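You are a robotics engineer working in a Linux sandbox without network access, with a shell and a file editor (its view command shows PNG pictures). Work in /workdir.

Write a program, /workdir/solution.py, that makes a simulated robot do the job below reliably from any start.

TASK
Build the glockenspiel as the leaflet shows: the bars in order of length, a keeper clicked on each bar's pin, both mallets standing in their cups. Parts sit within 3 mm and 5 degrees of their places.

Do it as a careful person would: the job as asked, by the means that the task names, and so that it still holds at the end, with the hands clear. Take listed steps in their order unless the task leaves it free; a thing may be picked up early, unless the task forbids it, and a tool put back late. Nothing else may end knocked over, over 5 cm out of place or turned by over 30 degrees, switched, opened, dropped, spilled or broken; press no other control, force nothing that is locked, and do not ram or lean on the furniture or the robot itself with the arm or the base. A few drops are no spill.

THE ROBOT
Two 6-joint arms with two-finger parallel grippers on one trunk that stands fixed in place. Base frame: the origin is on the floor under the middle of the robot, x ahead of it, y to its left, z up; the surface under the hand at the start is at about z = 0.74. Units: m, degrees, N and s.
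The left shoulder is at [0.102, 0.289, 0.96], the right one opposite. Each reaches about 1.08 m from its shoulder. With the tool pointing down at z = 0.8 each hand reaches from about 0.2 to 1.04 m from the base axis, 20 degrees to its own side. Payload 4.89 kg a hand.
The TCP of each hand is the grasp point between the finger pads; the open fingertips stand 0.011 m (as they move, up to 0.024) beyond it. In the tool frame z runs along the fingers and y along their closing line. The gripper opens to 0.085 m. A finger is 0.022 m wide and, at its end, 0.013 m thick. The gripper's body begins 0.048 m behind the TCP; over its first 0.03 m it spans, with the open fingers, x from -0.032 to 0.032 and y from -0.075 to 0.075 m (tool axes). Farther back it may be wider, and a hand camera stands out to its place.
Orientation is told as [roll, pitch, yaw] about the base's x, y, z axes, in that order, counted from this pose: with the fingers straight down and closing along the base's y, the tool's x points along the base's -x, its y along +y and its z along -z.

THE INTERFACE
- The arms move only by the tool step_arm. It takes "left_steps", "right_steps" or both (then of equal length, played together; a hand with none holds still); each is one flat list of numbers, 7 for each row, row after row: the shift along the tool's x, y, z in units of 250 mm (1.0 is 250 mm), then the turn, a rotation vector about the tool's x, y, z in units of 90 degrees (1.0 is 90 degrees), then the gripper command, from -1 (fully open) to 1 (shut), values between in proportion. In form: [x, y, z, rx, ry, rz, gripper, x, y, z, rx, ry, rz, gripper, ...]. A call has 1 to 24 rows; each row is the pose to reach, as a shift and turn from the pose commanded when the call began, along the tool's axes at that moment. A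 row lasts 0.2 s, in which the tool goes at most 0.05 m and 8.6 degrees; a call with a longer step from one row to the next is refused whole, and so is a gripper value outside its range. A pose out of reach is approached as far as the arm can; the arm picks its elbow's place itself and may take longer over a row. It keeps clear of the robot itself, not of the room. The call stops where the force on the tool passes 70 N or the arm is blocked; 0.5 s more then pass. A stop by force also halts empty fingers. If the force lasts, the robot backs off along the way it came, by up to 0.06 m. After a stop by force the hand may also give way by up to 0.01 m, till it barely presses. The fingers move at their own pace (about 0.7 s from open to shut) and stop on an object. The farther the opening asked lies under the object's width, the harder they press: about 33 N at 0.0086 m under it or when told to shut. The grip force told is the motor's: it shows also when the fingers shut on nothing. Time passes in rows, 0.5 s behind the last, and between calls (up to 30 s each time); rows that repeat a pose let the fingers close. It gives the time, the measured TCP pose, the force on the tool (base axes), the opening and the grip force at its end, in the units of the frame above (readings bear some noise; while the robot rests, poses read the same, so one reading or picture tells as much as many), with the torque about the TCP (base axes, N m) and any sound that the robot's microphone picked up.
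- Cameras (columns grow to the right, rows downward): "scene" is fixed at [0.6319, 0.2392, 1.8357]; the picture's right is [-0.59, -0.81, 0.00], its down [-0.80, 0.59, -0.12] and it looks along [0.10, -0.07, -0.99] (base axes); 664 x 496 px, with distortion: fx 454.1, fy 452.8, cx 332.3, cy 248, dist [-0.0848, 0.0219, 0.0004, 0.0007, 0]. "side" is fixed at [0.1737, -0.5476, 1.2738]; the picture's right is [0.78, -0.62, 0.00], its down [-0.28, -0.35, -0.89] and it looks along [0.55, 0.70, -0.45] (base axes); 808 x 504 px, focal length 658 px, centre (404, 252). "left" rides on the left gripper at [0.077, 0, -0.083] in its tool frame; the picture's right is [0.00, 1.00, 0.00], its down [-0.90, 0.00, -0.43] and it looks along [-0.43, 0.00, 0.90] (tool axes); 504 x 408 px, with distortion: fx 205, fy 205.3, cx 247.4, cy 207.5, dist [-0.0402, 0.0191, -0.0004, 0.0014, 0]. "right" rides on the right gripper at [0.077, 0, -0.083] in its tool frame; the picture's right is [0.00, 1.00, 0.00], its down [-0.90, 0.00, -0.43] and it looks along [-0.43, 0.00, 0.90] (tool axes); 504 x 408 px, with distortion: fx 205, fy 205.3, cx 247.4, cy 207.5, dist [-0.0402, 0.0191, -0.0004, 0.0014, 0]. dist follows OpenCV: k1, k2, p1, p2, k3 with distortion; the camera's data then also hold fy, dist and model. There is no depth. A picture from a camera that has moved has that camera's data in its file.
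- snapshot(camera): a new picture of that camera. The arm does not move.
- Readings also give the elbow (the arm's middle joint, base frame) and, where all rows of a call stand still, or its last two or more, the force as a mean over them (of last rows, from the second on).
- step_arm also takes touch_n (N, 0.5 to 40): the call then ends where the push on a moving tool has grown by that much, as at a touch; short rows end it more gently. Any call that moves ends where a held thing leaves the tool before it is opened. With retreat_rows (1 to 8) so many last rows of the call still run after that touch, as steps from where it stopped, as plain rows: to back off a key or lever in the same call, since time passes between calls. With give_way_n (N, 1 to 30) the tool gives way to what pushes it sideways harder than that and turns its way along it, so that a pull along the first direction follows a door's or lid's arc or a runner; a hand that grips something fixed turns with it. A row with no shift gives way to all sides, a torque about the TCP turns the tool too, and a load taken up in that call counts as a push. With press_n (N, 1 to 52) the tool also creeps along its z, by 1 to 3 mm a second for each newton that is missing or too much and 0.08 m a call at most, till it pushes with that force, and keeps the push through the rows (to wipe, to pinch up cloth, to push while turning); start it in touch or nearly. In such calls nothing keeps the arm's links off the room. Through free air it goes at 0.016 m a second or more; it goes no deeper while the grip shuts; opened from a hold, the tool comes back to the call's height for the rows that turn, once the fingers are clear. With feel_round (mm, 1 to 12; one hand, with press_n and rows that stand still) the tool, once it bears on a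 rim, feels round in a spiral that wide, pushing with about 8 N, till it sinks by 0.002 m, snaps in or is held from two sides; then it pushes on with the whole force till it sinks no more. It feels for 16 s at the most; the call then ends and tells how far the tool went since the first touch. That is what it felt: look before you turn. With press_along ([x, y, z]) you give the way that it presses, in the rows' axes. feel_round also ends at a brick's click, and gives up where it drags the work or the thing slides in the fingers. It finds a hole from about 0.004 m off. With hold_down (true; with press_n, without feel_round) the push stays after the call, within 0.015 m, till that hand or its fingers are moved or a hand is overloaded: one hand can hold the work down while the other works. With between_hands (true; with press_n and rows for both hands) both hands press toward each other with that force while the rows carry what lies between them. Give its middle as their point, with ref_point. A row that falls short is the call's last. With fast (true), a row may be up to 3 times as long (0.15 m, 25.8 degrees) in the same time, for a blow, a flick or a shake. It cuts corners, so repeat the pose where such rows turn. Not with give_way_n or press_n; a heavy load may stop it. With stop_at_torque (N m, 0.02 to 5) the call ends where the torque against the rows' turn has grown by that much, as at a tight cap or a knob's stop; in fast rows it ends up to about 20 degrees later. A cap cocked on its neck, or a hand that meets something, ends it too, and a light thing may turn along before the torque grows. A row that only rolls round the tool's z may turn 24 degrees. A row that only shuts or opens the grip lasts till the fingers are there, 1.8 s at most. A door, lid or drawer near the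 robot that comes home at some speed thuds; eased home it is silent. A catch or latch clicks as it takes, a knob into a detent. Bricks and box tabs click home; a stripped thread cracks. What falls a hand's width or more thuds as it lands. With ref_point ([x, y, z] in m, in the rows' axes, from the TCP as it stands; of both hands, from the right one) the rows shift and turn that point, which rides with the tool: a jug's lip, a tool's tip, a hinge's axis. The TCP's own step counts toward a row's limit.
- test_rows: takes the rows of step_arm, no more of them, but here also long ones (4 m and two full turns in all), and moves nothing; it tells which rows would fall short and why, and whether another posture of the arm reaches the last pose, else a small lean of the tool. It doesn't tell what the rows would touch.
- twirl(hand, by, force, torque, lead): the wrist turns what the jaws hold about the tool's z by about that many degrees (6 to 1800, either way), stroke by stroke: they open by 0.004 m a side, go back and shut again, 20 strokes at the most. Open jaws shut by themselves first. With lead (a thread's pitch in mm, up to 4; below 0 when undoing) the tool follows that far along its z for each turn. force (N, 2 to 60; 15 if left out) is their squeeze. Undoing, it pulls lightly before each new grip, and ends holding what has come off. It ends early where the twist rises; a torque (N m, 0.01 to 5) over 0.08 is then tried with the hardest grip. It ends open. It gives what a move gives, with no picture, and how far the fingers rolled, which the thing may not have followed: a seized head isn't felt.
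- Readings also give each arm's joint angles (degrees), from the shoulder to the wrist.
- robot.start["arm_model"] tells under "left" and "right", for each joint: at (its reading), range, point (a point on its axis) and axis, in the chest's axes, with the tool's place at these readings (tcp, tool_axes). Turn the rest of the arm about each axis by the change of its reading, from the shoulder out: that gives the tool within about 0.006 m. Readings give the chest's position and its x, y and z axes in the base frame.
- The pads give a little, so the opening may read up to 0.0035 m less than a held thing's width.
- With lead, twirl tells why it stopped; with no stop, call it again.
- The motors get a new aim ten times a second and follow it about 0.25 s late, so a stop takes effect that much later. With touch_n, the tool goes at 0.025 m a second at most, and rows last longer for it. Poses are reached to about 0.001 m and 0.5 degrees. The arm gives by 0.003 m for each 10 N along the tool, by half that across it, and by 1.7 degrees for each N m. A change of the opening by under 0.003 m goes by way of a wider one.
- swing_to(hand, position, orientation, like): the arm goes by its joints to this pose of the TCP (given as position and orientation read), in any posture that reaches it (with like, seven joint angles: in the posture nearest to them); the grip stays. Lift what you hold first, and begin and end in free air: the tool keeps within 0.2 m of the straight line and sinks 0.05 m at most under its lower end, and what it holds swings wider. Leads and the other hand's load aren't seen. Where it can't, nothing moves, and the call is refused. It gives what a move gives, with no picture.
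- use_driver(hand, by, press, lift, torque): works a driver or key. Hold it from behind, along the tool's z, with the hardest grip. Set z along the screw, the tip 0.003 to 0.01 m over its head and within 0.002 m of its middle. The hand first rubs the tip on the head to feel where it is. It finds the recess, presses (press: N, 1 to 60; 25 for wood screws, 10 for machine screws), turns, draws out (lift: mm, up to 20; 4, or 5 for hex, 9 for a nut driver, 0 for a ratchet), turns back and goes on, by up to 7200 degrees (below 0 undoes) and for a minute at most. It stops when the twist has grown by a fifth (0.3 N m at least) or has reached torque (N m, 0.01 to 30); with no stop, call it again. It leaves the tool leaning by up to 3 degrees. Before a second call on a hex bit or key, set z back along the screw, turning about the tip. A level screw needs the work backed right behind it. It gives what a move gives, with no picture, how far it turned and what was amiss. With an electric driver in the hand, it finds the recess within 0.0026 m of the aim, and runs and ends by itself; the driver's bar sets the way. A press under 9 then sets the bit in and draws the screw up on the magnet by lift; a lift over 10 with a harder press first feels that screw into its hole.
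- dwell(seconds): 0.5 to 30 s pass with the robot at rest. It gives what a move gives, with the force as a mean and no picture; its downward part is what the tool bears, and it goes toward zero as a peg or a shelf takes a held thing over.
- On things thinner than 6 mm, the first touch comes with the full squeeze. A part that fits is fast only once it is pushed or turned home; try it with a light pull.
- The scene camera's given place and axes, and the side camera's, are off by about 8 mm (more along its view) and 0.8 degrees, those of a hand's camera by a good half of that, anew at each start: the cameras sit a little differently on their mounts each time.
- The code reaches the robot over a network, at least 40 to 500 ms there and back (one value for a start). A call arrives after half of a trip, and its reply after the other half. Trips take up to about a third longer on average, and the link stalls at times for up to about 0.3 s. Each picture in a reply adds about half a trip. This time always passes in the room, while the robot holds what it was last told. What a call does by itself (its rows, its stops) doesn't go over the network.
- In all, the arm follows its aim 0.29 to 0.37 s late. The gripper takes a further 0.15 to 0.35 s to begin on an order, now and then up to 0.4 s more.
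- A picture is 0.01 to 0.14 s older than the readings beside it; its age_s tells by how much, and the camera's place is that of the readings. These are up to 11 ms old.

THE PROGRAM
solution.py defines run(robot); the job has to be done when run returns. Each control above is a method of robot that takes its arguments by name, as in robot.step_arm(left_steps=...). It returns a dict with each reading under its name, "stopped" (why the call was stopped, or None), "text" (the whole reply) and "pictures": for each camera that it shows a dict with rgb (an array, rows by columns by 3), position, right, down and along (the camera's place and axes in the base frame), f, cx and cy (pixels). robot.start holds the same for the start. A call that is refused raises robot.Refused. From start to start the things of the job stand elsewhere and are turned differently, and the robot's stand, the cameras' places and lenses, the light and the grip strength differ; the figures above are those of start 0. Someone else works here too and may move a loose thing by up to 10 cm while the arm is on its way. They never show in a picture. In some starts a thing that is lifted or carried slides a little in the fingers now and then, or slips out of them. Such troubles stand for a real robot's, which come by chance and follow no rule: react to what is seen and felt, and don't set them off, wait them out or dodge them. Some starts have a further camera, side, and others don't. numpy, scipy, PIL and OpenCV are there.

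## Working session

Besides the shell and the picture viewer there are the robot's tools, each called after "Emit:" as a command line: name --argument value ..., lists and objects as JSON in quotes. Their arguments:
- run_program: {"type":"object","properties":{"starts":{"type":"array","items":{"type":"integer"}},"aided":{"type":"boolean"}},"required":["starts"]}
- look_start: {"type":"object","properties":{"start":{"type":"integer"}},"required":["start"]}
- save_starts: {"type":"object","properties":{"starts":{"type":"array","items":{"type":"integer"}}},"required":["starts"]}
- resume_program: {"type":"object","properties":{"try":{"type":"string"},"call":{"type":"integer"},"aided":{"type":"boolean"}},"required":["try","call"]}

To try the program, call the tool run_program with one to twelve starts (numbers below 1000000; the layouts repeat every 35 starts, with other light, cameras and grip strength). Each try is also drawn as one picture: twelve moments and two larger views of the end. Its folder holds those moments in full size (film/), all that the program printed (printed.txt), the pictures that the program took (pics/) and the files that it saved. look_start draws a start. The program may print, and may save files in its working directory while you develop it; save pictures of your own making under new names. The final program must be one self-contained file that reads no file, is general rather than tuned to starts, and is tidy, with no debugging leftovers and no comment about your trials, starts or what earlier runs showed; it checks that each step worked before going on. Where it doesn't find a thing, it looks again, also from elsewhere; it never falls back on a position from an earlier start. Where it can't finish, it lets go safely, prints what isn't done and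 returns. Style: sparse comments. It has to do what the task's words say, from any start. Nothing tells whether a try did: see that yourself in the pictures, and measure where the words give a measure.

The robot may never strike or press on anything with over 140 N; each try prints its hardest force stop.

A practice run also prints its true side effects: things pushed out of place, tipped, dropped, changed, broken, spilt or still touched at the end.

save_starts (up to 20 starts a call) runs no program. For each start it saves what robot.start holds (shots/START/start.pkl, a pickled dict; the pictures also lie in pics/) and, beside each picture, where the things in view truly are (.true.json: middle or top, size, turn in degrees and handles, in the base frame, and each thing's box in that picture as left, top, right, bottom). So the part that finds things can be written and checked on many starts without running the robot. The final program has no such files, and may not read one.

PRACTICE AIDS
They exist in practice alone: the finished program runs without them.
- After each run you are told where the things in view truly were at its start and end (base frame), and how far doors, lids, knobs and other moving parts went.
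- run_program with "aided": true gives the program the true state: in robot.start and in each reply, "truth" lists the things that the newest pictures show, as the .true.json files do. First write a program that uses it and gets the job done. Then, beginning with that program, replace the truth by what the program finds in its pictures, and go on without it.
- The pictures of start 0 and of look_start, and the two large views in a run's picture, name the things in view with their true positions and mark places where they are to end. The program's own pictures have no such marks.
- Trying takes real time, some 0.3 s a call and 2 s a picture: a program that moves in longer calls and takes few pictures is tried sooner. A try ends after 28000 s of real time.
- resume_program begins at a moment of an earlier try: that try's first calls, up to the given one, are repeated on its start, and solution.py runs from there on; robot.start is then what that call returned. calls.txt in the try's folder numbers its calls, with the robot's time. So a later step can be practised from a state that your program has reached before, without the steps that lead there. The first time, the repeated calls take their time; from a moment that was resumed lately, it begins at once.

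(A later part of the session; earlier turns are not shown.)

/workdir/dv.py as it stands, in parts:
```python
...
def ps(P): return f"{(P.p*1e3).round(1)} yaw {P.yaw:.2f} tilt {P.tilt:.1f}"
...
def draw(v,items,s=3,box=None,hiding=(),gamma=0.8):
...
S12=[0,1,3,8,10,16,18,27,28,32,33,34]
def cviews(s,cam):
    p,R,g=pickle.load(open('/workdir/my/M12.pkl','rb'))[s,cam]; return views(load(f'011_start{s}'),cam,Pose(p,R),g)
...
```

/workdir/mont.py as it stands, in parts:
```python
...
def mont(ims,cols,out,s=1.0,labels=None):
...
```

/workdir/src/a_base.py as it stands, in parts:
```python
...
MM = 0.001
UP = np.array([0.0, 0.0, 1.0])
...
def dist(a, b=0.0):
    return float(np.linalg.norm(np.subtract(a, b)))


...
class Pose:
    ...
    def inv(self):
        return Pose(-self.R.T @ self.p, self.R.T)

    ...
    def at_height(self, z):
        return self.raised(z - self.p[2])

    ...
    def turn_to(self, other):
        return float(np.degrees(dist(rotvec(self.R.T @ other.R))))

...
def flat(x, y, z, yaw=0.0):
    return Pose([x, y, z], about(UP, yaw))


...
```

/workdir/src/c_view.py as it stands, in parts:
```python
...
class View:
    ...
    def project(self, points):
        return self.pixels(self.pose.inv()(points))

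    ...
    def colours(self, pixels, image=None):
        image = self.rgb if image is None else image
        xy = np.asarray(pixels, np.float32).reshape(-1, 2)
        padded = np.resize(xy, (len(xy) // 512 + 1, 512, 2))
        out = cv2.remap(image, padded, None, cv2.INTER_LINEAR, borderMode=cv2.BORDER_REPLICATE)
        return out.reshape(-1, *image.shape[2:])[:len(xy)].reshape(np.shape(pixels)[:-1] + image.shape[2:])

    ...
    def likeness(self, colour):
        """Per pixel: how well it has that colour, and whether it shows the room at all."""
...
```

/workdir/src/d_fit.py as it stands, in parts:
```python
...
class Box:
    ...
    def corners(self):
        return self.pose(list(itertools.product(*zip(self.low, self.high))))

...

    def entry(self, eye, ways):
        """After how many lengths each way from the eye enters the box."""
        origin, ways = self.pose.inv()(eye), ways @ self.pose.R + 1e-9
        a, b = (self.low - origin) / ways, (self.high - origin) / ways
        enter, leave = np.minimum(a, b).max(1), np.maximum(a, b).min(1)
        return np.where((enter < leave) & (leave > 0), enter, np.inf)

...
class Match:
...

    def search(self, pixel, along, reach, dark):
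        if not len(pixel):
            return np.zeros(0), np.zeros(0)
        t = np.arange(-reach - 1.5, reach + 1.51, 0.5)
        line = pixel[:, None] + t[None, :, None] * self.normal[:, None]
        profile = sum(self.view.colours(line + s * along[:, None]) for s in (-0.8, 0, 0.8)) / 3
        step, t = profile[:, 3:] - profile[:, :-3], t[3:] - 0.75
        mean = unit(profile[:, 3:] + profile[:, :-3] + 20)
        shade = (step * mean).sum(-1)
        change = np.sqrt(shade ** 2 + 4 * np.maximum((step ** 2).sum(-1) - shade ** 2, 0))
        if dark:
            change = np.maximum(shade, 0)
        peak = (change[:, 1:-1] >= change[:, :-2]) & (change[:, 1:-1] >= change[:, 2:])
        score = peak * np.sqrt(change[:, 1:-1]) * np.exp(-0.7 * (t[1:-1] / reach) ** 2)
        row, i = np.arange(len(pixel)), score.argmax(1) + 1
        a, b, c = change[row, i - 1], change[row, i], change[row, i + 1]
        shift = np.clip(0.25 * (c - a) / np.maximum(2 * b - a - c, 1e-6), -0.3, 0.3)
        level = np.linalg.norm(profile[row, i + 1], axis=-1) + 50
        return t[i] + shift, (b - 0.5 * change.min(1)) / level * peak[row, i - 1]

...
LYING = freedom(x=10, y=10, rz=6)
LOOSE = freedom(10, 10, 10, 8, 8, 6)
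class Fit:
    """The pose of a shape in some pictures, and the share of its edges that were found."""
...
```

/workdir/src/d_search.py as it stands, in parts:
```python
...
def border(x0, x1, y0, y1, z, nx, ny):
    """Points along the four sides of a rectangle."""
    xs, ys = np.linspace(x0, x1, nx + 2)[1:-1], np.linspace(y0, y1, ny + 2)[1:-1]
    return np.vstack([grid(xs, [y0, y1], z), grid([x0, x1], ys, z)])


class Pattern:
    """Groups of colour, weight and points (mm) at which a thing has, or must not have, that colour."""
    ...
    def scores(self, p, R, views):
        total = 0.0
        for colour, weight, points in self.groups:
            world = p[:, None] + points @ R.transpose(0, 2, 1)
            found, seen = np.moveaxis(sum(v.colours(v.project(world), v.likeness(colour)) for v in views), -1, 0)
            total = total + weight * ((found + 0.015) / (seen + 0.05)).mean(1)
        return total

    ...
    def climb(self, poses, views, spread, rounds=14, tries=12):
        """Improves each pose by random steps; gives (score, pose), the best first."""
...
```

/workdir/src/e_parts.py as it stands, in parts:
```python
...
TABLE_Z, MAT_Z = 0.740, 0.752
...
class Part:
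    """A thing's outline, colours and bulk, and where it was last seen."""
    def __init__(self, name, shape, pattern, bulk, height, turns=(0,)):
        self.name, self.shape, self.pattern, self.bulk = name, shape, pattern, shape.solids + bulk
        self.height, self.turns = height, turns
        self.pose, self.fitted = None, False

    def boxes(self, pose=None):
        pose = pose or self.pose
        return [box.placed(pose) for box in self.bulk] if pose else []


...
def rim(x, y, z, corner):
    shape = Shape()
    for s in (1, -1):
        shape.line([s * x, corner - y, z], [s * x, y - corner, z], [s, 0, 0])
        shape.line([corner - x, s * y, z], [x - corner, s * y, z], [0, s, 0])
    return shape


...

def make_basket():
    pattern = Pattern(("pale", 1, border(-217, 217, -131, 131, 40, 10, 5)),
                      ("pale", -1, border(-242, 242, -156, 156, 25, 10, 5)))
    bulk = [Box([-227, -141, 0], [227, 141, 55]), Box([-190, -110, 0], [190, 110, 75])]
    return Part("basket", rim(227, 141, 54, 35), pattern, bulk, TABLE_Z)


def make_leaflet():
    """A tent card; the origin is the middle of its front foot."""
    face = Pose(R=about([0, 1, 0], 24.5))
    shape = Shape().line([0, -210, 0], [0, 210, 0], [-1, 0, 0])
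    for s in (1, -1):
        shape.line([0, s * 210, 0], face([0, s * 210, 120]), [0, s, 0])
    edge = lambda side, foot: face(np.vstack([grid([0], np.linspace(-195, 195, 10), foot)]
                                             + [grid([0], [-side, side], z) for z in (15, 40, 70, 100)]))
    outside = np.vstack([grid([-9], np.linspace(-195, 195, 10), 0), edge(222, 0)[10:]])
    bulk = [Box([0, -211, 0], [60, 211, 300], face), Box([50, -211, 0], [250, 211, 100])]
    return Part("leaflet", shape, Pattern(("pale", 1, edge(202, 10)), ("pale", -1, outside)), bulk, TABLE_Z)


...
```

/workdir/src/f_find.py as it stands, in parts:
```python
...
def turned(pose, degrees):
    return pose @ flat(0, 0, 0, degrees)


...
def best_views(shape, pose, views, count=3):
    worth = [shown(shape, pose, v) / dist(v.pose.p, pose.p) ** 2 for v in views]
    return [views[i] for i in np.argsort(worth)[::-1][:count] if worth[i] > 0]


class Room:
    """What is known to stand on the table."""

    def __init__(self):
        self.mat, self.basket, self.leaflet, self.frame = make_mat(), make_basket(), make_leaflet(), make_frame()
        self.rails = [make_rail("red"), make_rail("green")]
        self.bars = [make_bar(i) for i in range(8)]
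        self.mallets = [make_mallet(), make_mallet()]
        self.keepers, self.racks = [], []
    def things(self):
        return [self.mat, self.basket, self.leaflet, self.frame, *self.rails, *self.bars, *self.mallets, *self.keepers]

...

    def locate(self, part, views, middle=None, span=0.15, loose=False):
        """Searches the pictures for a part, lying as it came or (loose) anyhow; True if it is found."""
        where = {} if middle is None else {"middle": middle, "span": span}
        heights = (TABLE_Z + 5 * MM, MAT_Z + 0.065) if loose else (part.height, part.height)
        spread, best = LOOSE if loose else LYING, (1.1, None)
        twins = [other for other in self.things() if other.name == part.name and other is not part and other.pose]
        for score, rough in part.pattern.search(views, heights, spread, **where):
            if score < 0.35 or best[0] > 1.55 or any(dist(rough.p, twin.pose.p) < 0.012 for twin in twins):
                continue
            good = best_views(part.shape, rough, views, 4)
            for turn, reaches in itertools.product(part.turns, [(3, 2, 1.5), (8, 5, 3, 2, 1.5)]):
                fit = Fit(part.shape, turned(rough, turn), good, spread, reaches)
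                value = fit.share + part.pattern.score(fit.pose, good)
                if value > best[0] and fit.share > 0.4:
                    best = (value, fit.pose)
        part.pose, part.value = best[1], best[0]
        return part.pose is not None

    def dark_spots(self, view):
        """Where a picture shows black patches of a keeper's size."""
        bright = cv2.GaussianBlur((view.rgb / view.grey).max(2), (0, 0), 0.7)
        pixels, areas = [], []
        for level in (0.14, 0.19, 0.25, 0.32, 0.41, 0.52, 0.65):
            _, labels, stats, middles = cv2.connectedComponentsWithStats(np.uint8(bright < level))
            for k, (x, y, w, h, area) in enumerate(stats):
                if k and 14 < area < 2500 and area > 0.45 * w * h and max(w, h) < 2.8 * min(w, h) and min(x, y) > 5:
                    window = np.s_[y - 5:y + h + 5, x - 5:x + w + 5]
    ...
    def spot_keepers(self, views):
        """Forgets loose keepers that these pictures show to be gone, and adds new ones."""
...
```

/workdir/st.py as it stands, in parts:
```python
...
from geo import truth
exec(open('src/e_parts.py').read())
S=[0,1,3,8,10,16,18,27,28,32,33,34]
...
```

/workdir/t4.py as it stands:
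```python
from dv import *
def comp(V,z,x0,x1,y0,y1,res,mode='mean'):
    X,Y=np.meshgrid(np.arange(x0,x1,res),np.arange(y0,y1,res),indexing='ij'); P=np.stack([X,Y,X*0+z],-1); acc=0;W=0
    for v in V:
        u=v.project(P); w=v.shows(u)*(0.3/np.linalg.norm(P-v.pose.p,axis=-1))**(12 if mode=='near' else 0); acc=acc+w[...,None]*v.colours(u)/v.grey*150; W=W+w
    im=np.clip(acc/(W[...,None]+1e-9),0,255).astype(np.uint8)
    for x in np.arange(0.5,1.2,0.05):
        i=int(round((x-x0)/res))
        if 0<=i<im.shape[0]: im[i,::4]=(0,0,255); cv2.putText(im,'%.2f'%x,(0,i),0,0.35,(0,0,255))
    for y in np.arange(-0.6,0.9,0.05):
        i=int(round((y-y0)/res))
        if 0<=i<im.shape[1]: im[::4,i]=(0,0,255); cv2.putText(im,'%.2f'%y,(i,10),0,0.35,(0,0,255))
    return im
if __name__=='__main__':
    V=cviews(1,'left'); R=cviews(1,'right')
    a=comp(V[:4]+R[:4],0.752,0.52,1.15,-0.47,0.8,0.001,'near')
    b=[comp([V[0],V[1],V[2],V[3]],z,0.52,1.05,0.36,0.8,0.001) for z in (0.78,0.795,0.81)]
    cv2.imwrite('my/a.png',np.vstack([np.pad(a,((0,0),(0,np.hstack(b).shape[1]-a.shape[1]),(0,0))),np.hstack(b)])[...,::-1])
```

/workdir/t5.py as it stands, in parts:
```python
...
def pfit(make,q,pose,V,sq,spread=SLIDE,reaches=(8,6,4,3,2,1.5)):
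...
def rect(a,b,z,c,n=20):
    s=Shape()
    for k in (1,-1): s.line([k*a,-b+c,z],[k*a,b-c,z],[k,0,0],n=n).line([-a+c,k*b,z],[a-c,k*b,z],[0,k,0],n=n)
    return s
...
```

```bash
cd /workdir; python3 - <<'EOF'
import re
s=open('src/d_search.py').read()
i=s.index('    def search(self')
s=s[:i]+'''    def best(self, p, R, views, spread, count=4):
        """The best few distinct poses that grow from these seeds."""
        seeds, result = np.argsort(-self.scores(p, R, views))[:40], []
        for score, pose in self.climb([Pose(p[i], R[i]) for i in seeds], views, spread):
            if all(dist(pose.p, other.p) > 0.015 or pose.turn_to(other) > 12 for _, other in result):
                result.append((score, pose))
        return result[:count]

    def around(self, views, guess, dx, dy, turn):
        """Searches near a pose."""
        x = self.random.uniform(-1, 1, (4000, 3)) * [dx, dy, np.radians(turn)]
        R = guess.R @ Rotation.from_rotvec(x[:, 2:] * UP).as_matrix()
        return self.best(guess(x * [1, 1, 0]), R, views, LYING)

    def search(self, views, region, heights, spread, lying=np.eye(3), taken=()):
        """Searches where a region shows the first colour, but not in the boxes that are taken."""
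        colour, _, points = self.groups[0]
        points = points @ lying.T
        spots = region.pose(self.random.uniform(region.low, region.high, (60000, 3)))
        spots[:, 2] = self.random.uniform(*heights, len(spots))
        found, seen = sum(v.colours(v.project(spots + UP * points[:, 2].mean()), v.likeness(colour)) for v in views).T
        chance = (found / (seen + 0.05)).astype(float) ** 2 + 1e-9
        for box in taken:
            chance[box.covers(spots, 4 * MM)] = 1e-12
        spots = self.random.choice(spots, 3000, p=chance / chance.sum())

        # Two spots on a long thing tell its direction.
        long = np.ptp(points, axis=0) * [1, 1, 0]
        ways = spots[self.random.integers(len(spots), size=(len(spots), 30))] - spots[:, None]
        way = ways[np.arange(len(spots)), np.abs(np.linalg.norm(ways, axis=2) - 0.45 * dist(long)).argmin(1)]
        yaw = np.arctan2(way[:, 1], way[:, 0]) - np.pi / 2 * (long[1] > long[0])
        yaw += np.pi * self.random.integers(2, size=len(yaw))
        yaw[::3] = self.random.uniform(-np.pi, np.pi, len(yaw[::3]))
        R = Rotation.from_rotvec(np.outer(yaw, UP)).as_matrix()
        p = spots - np.einsum("nij,nj->ni", R, self.random.choice(points, len(spots))) * [1, 1, 0]
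        return self.best(p, R @ lying, views, spread)
'''
open('src/d_search.py','w').write(s)
s=open('src/d_fit.py').read()
s=s.replace('''    def entry(self, eye, ways):''','''    def covers(self, points, margin=0.0):
        """Which points lie over or under the box."""
        local = self.pose.inv()(points)[..., :2]
        return ((local > self.low[:2] - margin) & (local < self.high[:2] + margin)).all(-1)

    def entry(self, eye, ways):''')
open('src/d_fit.py','w').write(s)
s=open('src/f_find.py').read()
i=s.index('    def locate(self'); j=s.index('    def dark_spots')
s=s[:i]+'''    def choose(self, part, options, views, spread=LYING):
        """Takes the rough pose that the edges and colours bear out best; False if there is none."""
        best = (1.1, None)
        for score, rough in options:
            if score < 0.35 or best[0] > 1.55:
                continue
            good = best_views(part.shape, rough, views, 4)
            for turn, reaches in itertools.product(part.turns, [(3, 2, 1.5), (8, 5, 3, 2, 1.5)]):
                fit = Fit(part.shape, turned(rough, turn), good, spread, reaches)
                value = fit.share + part.pattern.score(fit.pose, good)
                if value > best[0] and fit.share > 0.4:
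                    best = (value, fit.pose)
        part.pose, part.value = best[1], best[0]
        return part.pose is not None

    def locate(self, part, views, region=TABLE, loose=False):
        """Searches the pictures for a part, lying as it came or (loose) anyhow."""
        alike = [t for t in self.things() if t.pattern and t is not part and t.colour == part.colour]
        taken = [box for thing in [*alike, self.basket, self.leaflet] for box in thing.boxes()]
        heights, spread = ((TABLE_Z + 5 * MM, MAT_Z + 0.065), LOOSE) if loose else ((part.height,) * 2, LYING)
        options = part.pattern.search(views, region, heights, spread, taken=taken)
        options = [o for o in options if all(dist(o[1].p, t.pose.p) > 0.012 for t in alike if t.pose)]
        return self.choose(part, options, views, spread)

    def locate_furniture(self, views):
        """The mat lies under the kit, the basket to its left and the leaflet behind it."""
        kit = np.vstack([box.corners() for part in [self.frame, *self.bars] for box in part.boxes()])
        guess = flat(*(kit.min(0) + kit.max(0))[:2] / 2, MAT_Z)
        if self.choose(self.mat, self.mat.pattern.around(views, guess, 0.06, 0.12, 6), views):
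            for thing, x, y, dx, dy, turn in ((self.basket, 0.05, 0.55, 0.08, 0.06, 8),
                                              (self.leaflet, 0.25, 0, 0.06, 0.25, 14)):
                guess = (self.mat.pose @ flat(x, y, 0)).at_height(TABLE_Z)
                self.choose(thing, thing.pattern.around(views, guess, dx, dy, turn), views)
        return self.mat.pose is not None

'''+s[j:]
s=s.replace('''class Room:''','''TABLE = Box([0.45, -0.6, 0], [1.15, 0.75, TABLE_Z - 0.02], scale=1)


class Room:''')
open('src/f_find.py','w').write(s)
s=open('src/e_parts.py').read()
s=s.replace('''        self.pose, self.fitted = None, False
''','''        self.colour = pattern and pattern.groups[0][0]
        self.pose, self.fitted = None, False
''')
open('src/e_parts.py','w').write(s)
EOF
cat > t7.py <<'EOF'
from t4 import *
ims=[];SS=[int(a) for a in sys.argv[1:]] or [s for s in S12 if s!=10]
for s in SS:
    V=cviews(s,'left')+cviews(s,'right'); room=Room(); t0=time.time(); out=[]
    SV=V[:4]+V[7:11]
    for p in [room.frame,*room.bars]: room.locate(p,SV)
    room.locate_furniture(SV)
    for p in room.rails+room.mallets: room.locate(p,SV,room.mat.boxes()[0])
    out=[f"{p.name[:3]} {getattr(p,'value',0):.2f}" for p in room.things()]
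    t1=time.time(); room.spot_keepers(V)
    m=room.mat.pose; rel=lambda p: ps(m.inv()@p.pose) if p.pose else None
    print(s,' '.join(out),len(room.keepers),'%.0f %.0fs'%(t1-t0,time.time()-t1)); print('   ',ps(m),rel(room.basket),rel(room.leaflet),rel(room.mallets[0]))
    x0,y0=m.p[0]-0.22,m.p[1]-0.42
    im=comp(SV,0.752,x0,x0+0.56,y0,y0+0.85,0.00135,'near')
    for k in room.keepers: cv2.circle(im,(int((k.pose.p[1]-y0)/0.00135),int((k.pose.p[0]-x0)/0.00135)),11,(255,0,0),1)
    ims.append(im)
mont(ims,3,'my/a.png',1,SS)
EOF
time python3 t7.py
```

```text
0 mat 1.71 bas 1.10 lea 1.49 fra 1.73 red 1.66 gre 1.29 red 1.91 ora 1.96 yel 1.94 gre 1.92 tea 1.94 blu 1.93 pur 1.89 whi 1.73 mal 1.57 mal 1.60 35 15 1s
    [740.7  94.5 752. ] yaw -0.04 tilt 0.0 None [223.9  59.2 -12. ] yaw -1.56 tilt 0.0 [ -99.6 -292.    15.5] yaw 0.03 tilt 0.0
1 mat 1.67 bas 1.10 lea 1.64 fra 1.89 red 1.78 gre 1.63 red 1.92 ora 1.91 yel 1.75 gre 1.95 tea 1.95 blu 1.89 pur 1.88 whi 1.82 mal 1.72 mal 1.66 24 8 1s
    [740.3  -6.3 752. ] yaw -0.01 tilt 0.0 None [269.2  94.1 -12. ] yaw -2.09 tilt 0.0 [ -99.6 -291.9   15.5] yaw -0.11 tilt 0.0
3 mat 1.69 bas 1.10 lea 1.48 fra 1.80 red 1.80 gre 1.65 red 1.81 ora 1.91 yel 1.84 gre 1.94 tea 1.92 blu 1.88 pur 1.85 whi 1.86 mal 1.70 mal 1.75 27 9 1s
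    [729.2 146.2 752. ] yaw 0.25 tilt 0.0 None [233.1  21.8 -12. ] yaw -9.68 tilt 0.0 [ -99.6 -342.3   15.5] yaw 0.18 tilt 0.0
8 mat 1.71 bas 1.10 lea 1.50 fra 1.78 red 1.84 gre 1.58 red 1.91 ora 1.94 yel 1.92 gre 1.88 tea 1.96 blu 1.87 pur 1.90 whi 1.86 mal 1.75 mal 1.72 28 9 1s
    [791.4  94.9 752. ] yaw -0.02 tilt 0.0 None [216.1 -48.9 -12. ] yaw -0.14 tilt 0.0 [ -99.5 -292.2   15.5] yaw 0.10 tilt 0.0
16 mat 1.61 bas 1.10 lea 1.48 fra 1.79 red 1.71 gre 1.44 red 1.92 ora 1.84 yel 1.71 gre 1.94 tea 1.96 blu 1.94 pur 1.90 whi 1.76 mal 1.71 mal 1.62 20 9 1s
    [738.4  -6.1 752. ] yaw -0.05 tilt 0.0 None [213.8   8.1 -12. ] yaw -4.61 tilt 0.0 [ -99.4 -291.7   15.5] yaw -0.00 tilt 0.0
18 mat 1.56 bas 1.10 lea 1.58 fra 1.73 red 1.86 gre 1.76 red 1.88 ora 1.93 yel 1.94 gre 1.88 tea 1.95 blu 1.84 pur 1.94 whi 1.73 mal 1.71 mal 1.75 20 8 1s
    [740.5  44.9 752. ] yaw -0.04 tilt 0.0 None [249.8 -48.  -12. ] yaw -0.23 tilt 0.0 [ -99.5 -291.9   15.5] yaw -0.09 tilt 0.0
27 mat 1.72 bas 1.10 lea 1.38 fra 1.80 red 1.85 gre 1.73 red 1.92 ora 1.96 yel 1.94 gre 1.85 tea 1.93 blu 1.93 pur 1.90 whi 1.69 mal 1.62 mal 1.74 28 9 1s
    [738.8  93.7 752. ] yaw -0.01 tilt 0.0 None [240.7 -10.5 -12. ] yaw 3.43 tilt 0.0 [ -99.4 -292.    15.5] yaw -0.00 tilt 0.0
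28 mat 1.53 bas 1.10 lea 1.49 fra 1.76 red 1.82 gre 1.70 red 1.88 ora 1.92 yel 1.95 gre 1.89 tea 1.97 blu 1.86 pur 1.88 whi 1.81 mal 1.66 mal 1.72 19 8 1s
    [739.3  45.7 752. ] yaw 0.02 tilt 0.0 None [248.1  35.5 -12. ] yaw 1.22 tilt 0.0 [ -99.6 -291.9   15.5] yaw -0.02 tilt 0.0
32 mat 1.69 bas 1.10 lea 1.38 fra 1.86 red 1.80 gre 1.58 red 1.87 ora 1.90 yel 1.67 gre 1.92 tea 1.89 blu 1.91 pur 1.88 whi 1.80 mal 1.73 mal 1.60 24 7 1s
    [740.1  -4.  752. ] yaw 0.00 tilt 0.0 None [256.3 -50.3 -12. ] yaw 8.35 tilt 0.0 [ -99.8 -292.1   15.5] yaw -0.10 tilt 0.0
33 mat 1.67 bas 1.10 lea 1.47 fra 1.79 red 1.88 gre 1.66 red 1.90 ora 1.95 yel 1.94 gre 1.94 tea 1.92 blu 1.89 pur 1.89 whi 1.93 mal 1.61 mal 1.66 26 8 1s
    [790.8 143.5 752. ] yaw -0.01 tilt 0.0 None [261.3  26.9 -12. ] yaw 3.24 tilt 0.0 [ -99.7 -291.7   15.5] yaw 0.03 tilt 0.0
34 mat 1.65 bas 1.10 lea 1.58 fra 1.86 red 1.87 gre 1.60 red 1.77 ora 1.82 yel 1.78 gre 1.93 tea 1.95 blu 1.94 pur 1.94 whi 1.89 mal 1.65 mal 1.53 33 7 1s
    [789.3 193.6 752. ] yaw -0.01 tilt 0.0 None [234.6  31.  -12. ] yaw -4.70 tilt 0.0 [ -99.5 -291.9   15.5] yaw -0.01 tilt 0.0
real	1m58.475s
user	2m5.851s
sys	0m11.315s
```

View /workdir/my/a.png

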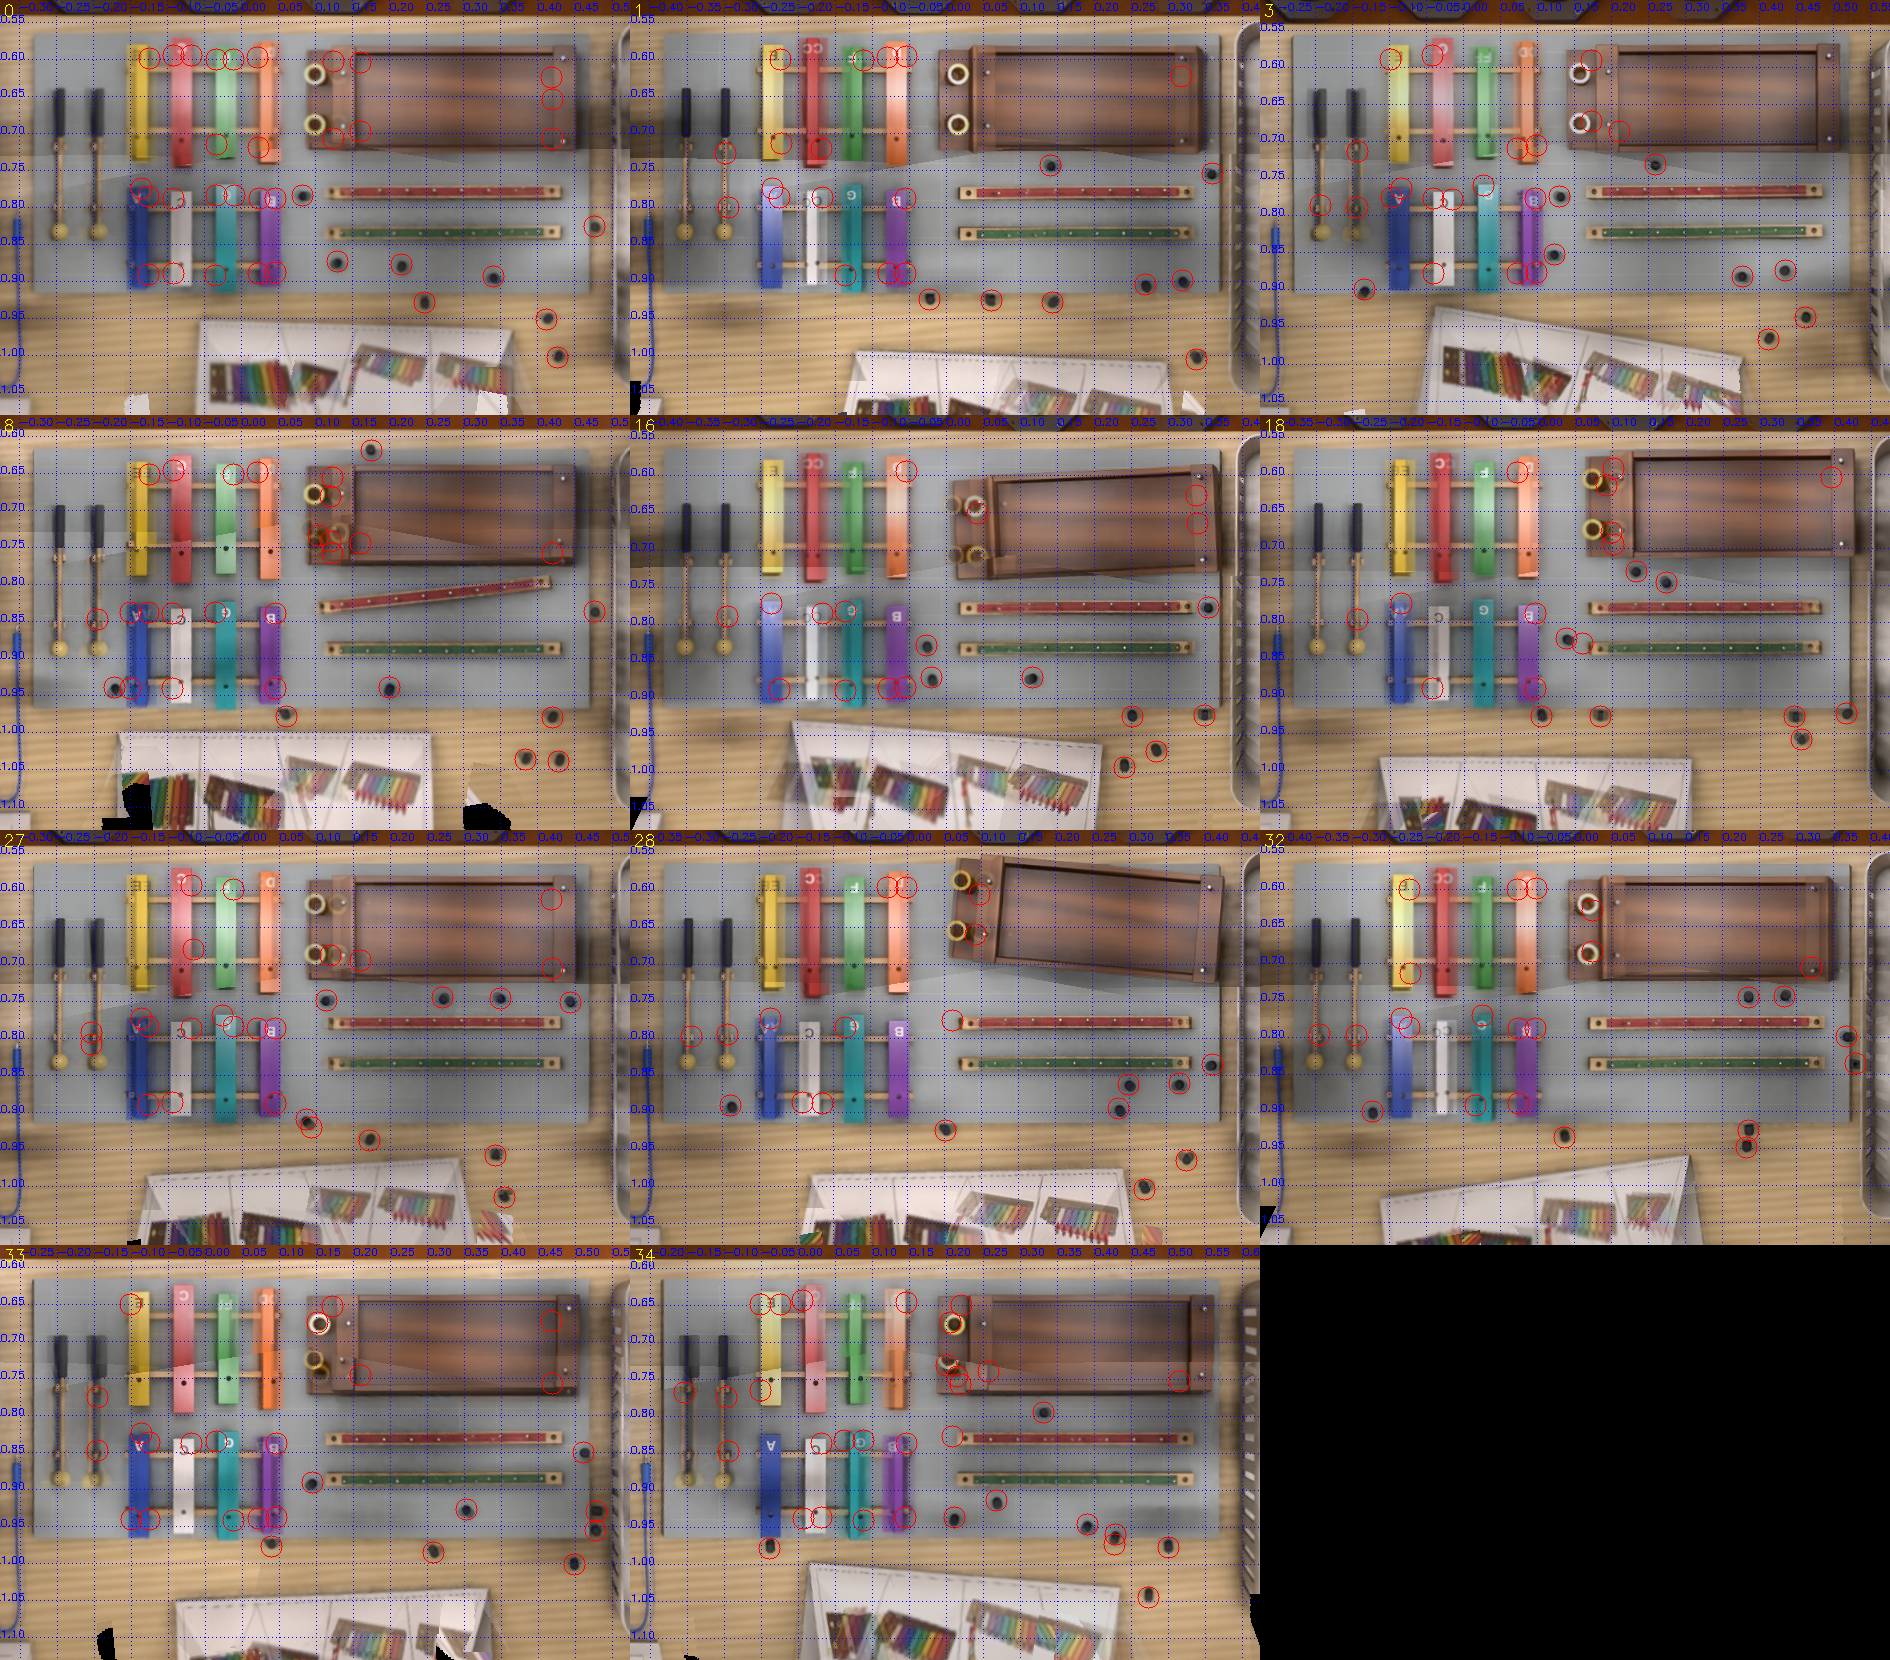

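```bash
cd /workdir; cat > t8.py <<'EOF'
from t4 import *
ims=[]
for s,(mx,my) in ((1,(0.7403,-0.0063)),(33,(0.7908,0.1435)),(27,(0.7388,0.0937))):
    V=cviews(s,'left')[:4]; b=make_basket()
    guess=flat(mx+0.05,my+0.55,TABLE_Z)
    o=b.pattern.around(V,guess,0.08,0.06,8); print([(round(a,2),ps(guess.inv()@p)) for a,p in o])
    f=Fit(b.shape,o[0][1],V,LYING,(8,5,3,2,1.5)); print(f.share,ps(guess.inv()@f.pose))
    ims+=[draw(V[0],[(b.shape,o[0][1])],1),draw(V[1],[(b.shape,f.pose)],1),np.uint8(np.dstack([V[0].likeness('pale')[...,0]*255]*3))]
mont(ims,3,'my/a.png',1)
EOF
python3 t8.py
```

```text
[(np.float32(0.63), '[ 20.8 -12.2   0. ] yaw -0.37 tilt 0.0'), (np.float32(0.56), '[-14.3 -10.9   0. ] yaw 0.68 tilt 0.0'), (np.float32(0.5), '[21.4 24.2  0. ] yaw -0.06 tilt 0.0')]
0.5385582377969291 [20.9 -5.8  0. ] yaw -0.19 tilt 0.0
[(np.float32(0.55), '[18.5 -4.7  0. ] yaw 0.27 tilt 0.0'), (np.float32(0.49), '[-10.3 -11.    0. ] yaw -1.79 tilt 0.0')]
0.6706069592184506 [13.4 -2.4  0. ] yaw -0.16 tilt 0.0
[(np.float32(0.54), '[20.4 -9.5  0. ] yaw -0.01 tilt 0.0'), (np.float32(0.54), '[-12.6  -6.5   0. ] yaw -2.36 tilt 0.0')]
0.3113010288787676 [18.5 -6.9  0. ] yaw 1.32 tilt 0.0
```

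View /workdir/my/a.png

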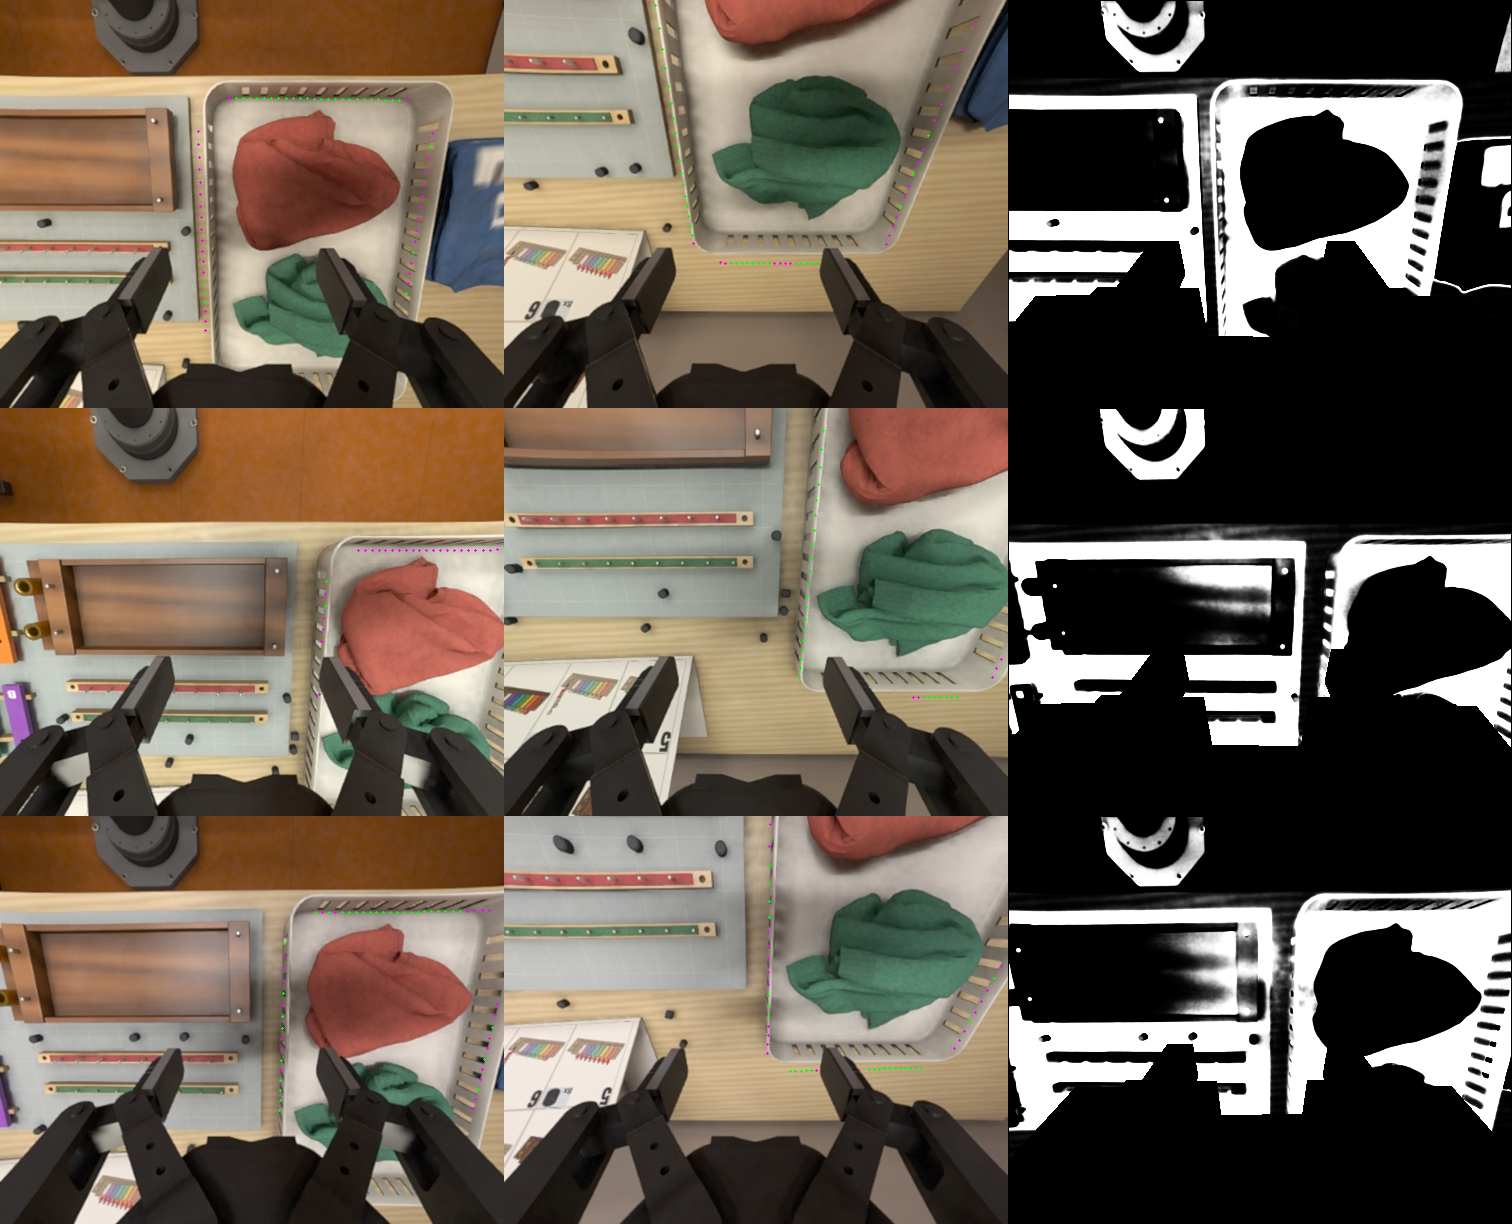

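```bash
cd /workdir; cat t5.py | head -30; cat > t8.py <<'EOF'
from t4 import *
V=cviews(1,'left')
b=[comp(V[:2]+V[3:],z,0.52,1.05,0.33,0.75,0.001) for z in (0.795,0.81,0.825,0.84)]
cv2.imwrite('my/a.png',np.hstack(b)[...,::-1])
EOF
python3 t8.py
```

```text
from dv import *
def pfit(make,q,pose,V,sq,spread=SLIDE,reaches=(8,6,4,3,2,1.5)):
    q=np.array(q,float)
    for reach in reaches:
        M=[Match(v,make(q),pose,reach) for v in V]
        def errors(x):
            sh=make(q+x[6:]*1e3); P=pose.nudged(x); out=[]
            for m in M:
                m.points=sh.outline(P.inv()(m.view.pose.p))[m.index,:3]; out.append(m.errors(P))
            return np.concatenate(out)
        w=np.concatenate([m.weight for m in M]); x,d=robust_solve(errors,w,np.r_[spread,np.array(sq)*1e-3],0.35*reach); e=errors(x); q=q+x[6:]*1e3; pose=pose.nudged(x)
    return q,pose,(w*(abs(e)<0.7)).mean()
def rect(a,b,z,c,n=20):
    s=Shape()
    for k in (1,-1): s.line([k*a,-b+c,z],[k*a,b-c,z],[k,0,0],n=n).line([-a+c,k*b,z],[a-c,k*b,z],[0,k,0],n=n)
    return s
def card(q):
    w,lean,l=q; up=np.array([np.sin(np.radians(lean)),0,np.cos(np.radians(lean))]); s=Shape().line([0,-w,0],[0,w,0],[-1,0,0],n=26)
    for k in (1,-1): s.line([0,k*w,0],np.array([0,k*w,0])+up*l,[0,k,0],n=26)
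    return s
if __name__=='__main__':
    V=cviews(1,'left'); R=cviews(1,'right'); ims=[]
    mk=lambda q:rect(q[0],q[1],0,5)
    q,P,s=pfit(mk,[175,376],flat(0.74,-0.005,MAT_Z),V[:4]+R[:4],[5,5]); print(q,ps(P),s)
    mk=lambda q:rect(*q,35)
    for z in (60,75,90):
        k=(1-(z-70)/290); q,P,s=pfit(mk,[216*k,137*k,z],flat(0.79,0.527-(z-70)*0.0003,TABLE_Z),V,[8,8,8]); print(q,ps(P),s)
        if z==75: ims+=[draw(V[i],[(mk(q),P)],2) for i in (1,2)]
    for lean in (15,25,35):
        q,P,s=pfit(card,[215,lean,200],flat(1.015,0.088,TABLE_Z,-2.2),V[1:4]+R[:3],[8,8,0],reaches=(12,10,8,6,4,3,2,1.5)); print(q,ps(P),s)
```

View /workdir/my/a.png

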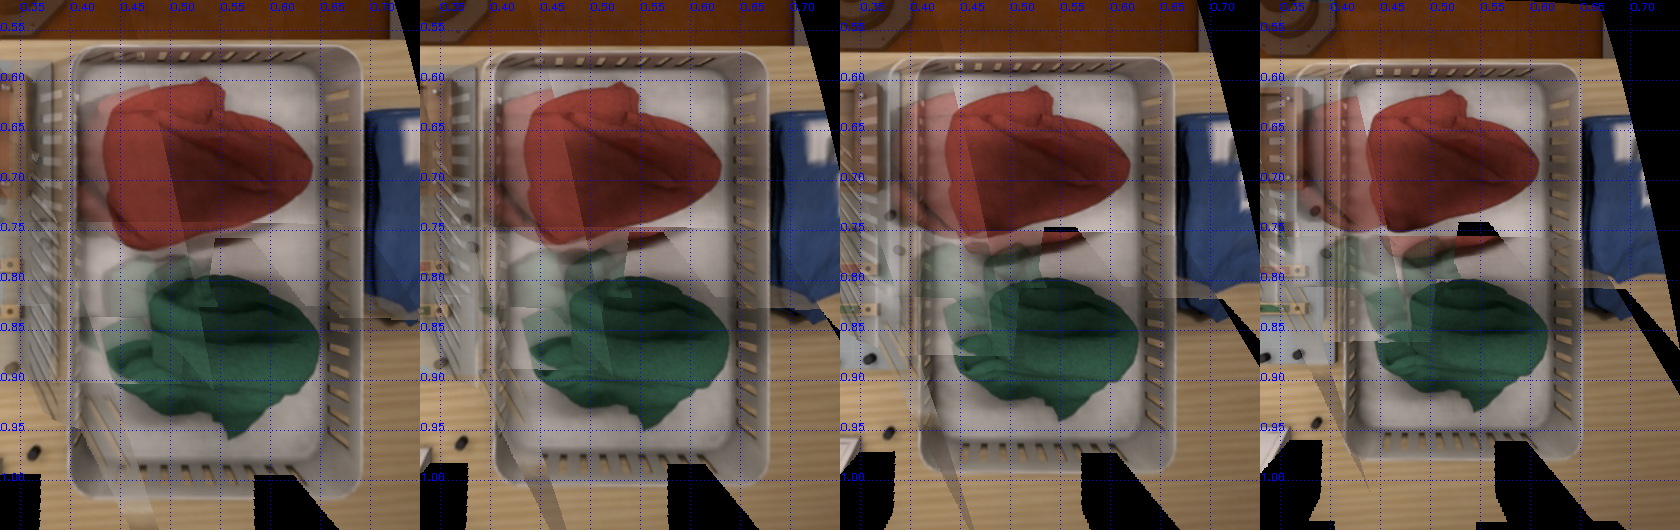

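```bash
cd /workdir; python3 - <<'EOF'
s=open('src/e_parts.py').read()
i=s.index('def make_basket'); j=s.index('def make_leaflet')
s=s[:i]+'''def make_basket():
    pattern = Pattern(("pale", 1, border(-222, 222, -142, 142, 53, 10, 5)),
                      ("pale", -1, border(-236, 236, -156, 156, 54, 10, 5)))
    bulk = [Box([-227, -147, 0], [227, 147, 55]), Box([-190, -110, 0], [190, 110, 75])]
    return Part("basket", rim(227, 147, 54, 35), pattern, bulk, TABLE_Z)


'''+s[j:]
open('src/e_parts.py','w').write(s)
EOF
cat > t8.py <<'EOF'
from t5 import *
ims=[]
for s,(mx,my) in ((1,(0.7403,-0.0063)),(33,(0.7908,0.1435)),(27,(0.7388,0.0937)),(16,(0.7384,-0.0061)),(34,(0.7893,0.1936)),(3,(0.7292,0.1462))):
    V=cviews(s,'left')[:4]; b=make_basket()
    guess=flat(mx+0.05,my+0.55,TABLE_Z)
    o=b.pattern.around(V,guess,0.08,0.06,8); print([(round(float(a),2),ps(guess.inv()@p)) for a,p in o])
    f=Fit(b.shape,o[0][1],V,LYING,(5,3,2,1.5)); print(f.share,ps(guess.inv()@f.pose))
    q,P,sh=pfit(lambda q:rect(*q,35),[227,147,54],f.pose,cviews(s,'left'),[5,5,5],reaches=(4,3,2,1.5)); print(q,ps(guess.inv()@P),sh)
    ims+=[draw(V[i],[(rect(*q,35),P)],1) for i in (0,1,3)]
mont(ims[:9],3,'my/a.png',1)
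EOF
python3 t8.py
```

```text
[(0.77, '[-2.7 -0.8  0. ] yaw 0.09 tilt 0.0'), (0.66, '[25.3 -0.1  0. ] yaw 0.51 tilt 0.0'), (0.57, '[-29.8   2.6   0. ] yaw -1.03 tilt 0.0'), (0.5, '[-56.5  -1.    0. ] yaw 0.05 tilt 0.0')]
0.6168657548282156 [-4.4  0.2  0. ] yaw -0.10 tilt 0.0
[229.5194 147.6413  52.9289] [-2.3  0.5  0. ] yaw -0.10 tilt 0.0 0.746907078137289
[(0.49, '[-2.8 -1.7  0. ] yaw -0.13 tilt 0.0'), (0.4, '[18.2 -3.1  0. ] yaw 0.24 tilt 0.0'), (0.38, '[ -3.3 -47.5   0. ] yaw 0.68 tilt 0.0'), (0.33, '[ 16.2 -44.8   0. ] yaw -0.41 tilt 0.0')]
0.6563356892641017 [1.6 0.4 0. ] yaw -0.05 tilt 0.0
[226.607  146.5877  56.0921] [1.3 2.6 0. ] yaw -0.07 tilt 0.0 0.8271462228840782
[(0.67, '[-1.3  0.1  0. ] yaw -0.30 tilt 0.0'), (0.57, '[24.3  0.7  0. ] yaw 0.65 tilt 0.0'), (0.47, '[-32.   2.   0.] yaw -0.75 tilt 0.0'), (0.44, '[102.8   0.2   0. ] yaw 0.02 tilt 0.0')]
0.6435692697697921 [0.1 1.8 0. ] yaw -0.06 tilt 0.0
[227.0923 145.5942  56.341 ] [1.2 0.3 0. ] yaw -0.05 tilt 0.0 0.7495735677326508
[(0.78, '[-3.3 -1.1  0. ] yaw -0.09 tilt 0.0'), (0.67, '[26.7 -1.   0. ] yaw -0.02 tilt 0.0'), (0.61, '[-30.8   0.5   0. ] yaw -0.94 tilt 0.0'), (0.49, '[56.4  0.6  0. ] yaw -1.20 tilt 0.0')]
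0.6239208979446247 [-2.   1.1  0. ] yaw -0.16 tilt 0.0
[229.1791 146.8917  54.309 ] [0.2 3.5 0. ] yaw -0.14 tilt 0.0 0.8530639870489154
[(0.44, '[ -0.2 -12.    0. ] yaw 0.86 tilt 0.0'), (0.36, '[ -0.7 -55.1   0. ] yaw -0.20 tilt 0.0'), (0.29, '[-40.8 -14.9   0. ] yaw 2.06 tilt 0.0')]
0.617301312776345 [  4.8 -12.5   0. ] yaw -0.05 tilt 0.0
[225.2344 147.6374  57.297 ] [  3.4 -16.2   0. ] yaw 0.22 tilt 0.0 0.625132214799136
[(0.47, '[ 9.3 -4.7  0. ] yaw -0.12 tilt 0.0'), (0.4, '[28.5 -4.   0. ] yaw 0.30 tilt 0.0'), (0.39, '[ 29.5 -49.3   0. ] yaw -1.39 tilt 0.0'), (0.36, '[  8.9 -49.4   0. ] yaw -0.96 tilt 0.0')]
0.3807019633965234 [ 8.4 -4.9  0. ] yaw -0.91 tilt 0.0
[231.0615 146.5624  49.4597] [ 9.3 -3.   0. ] yaw -0.68 tilt 0.0 0.5009534906234522
```

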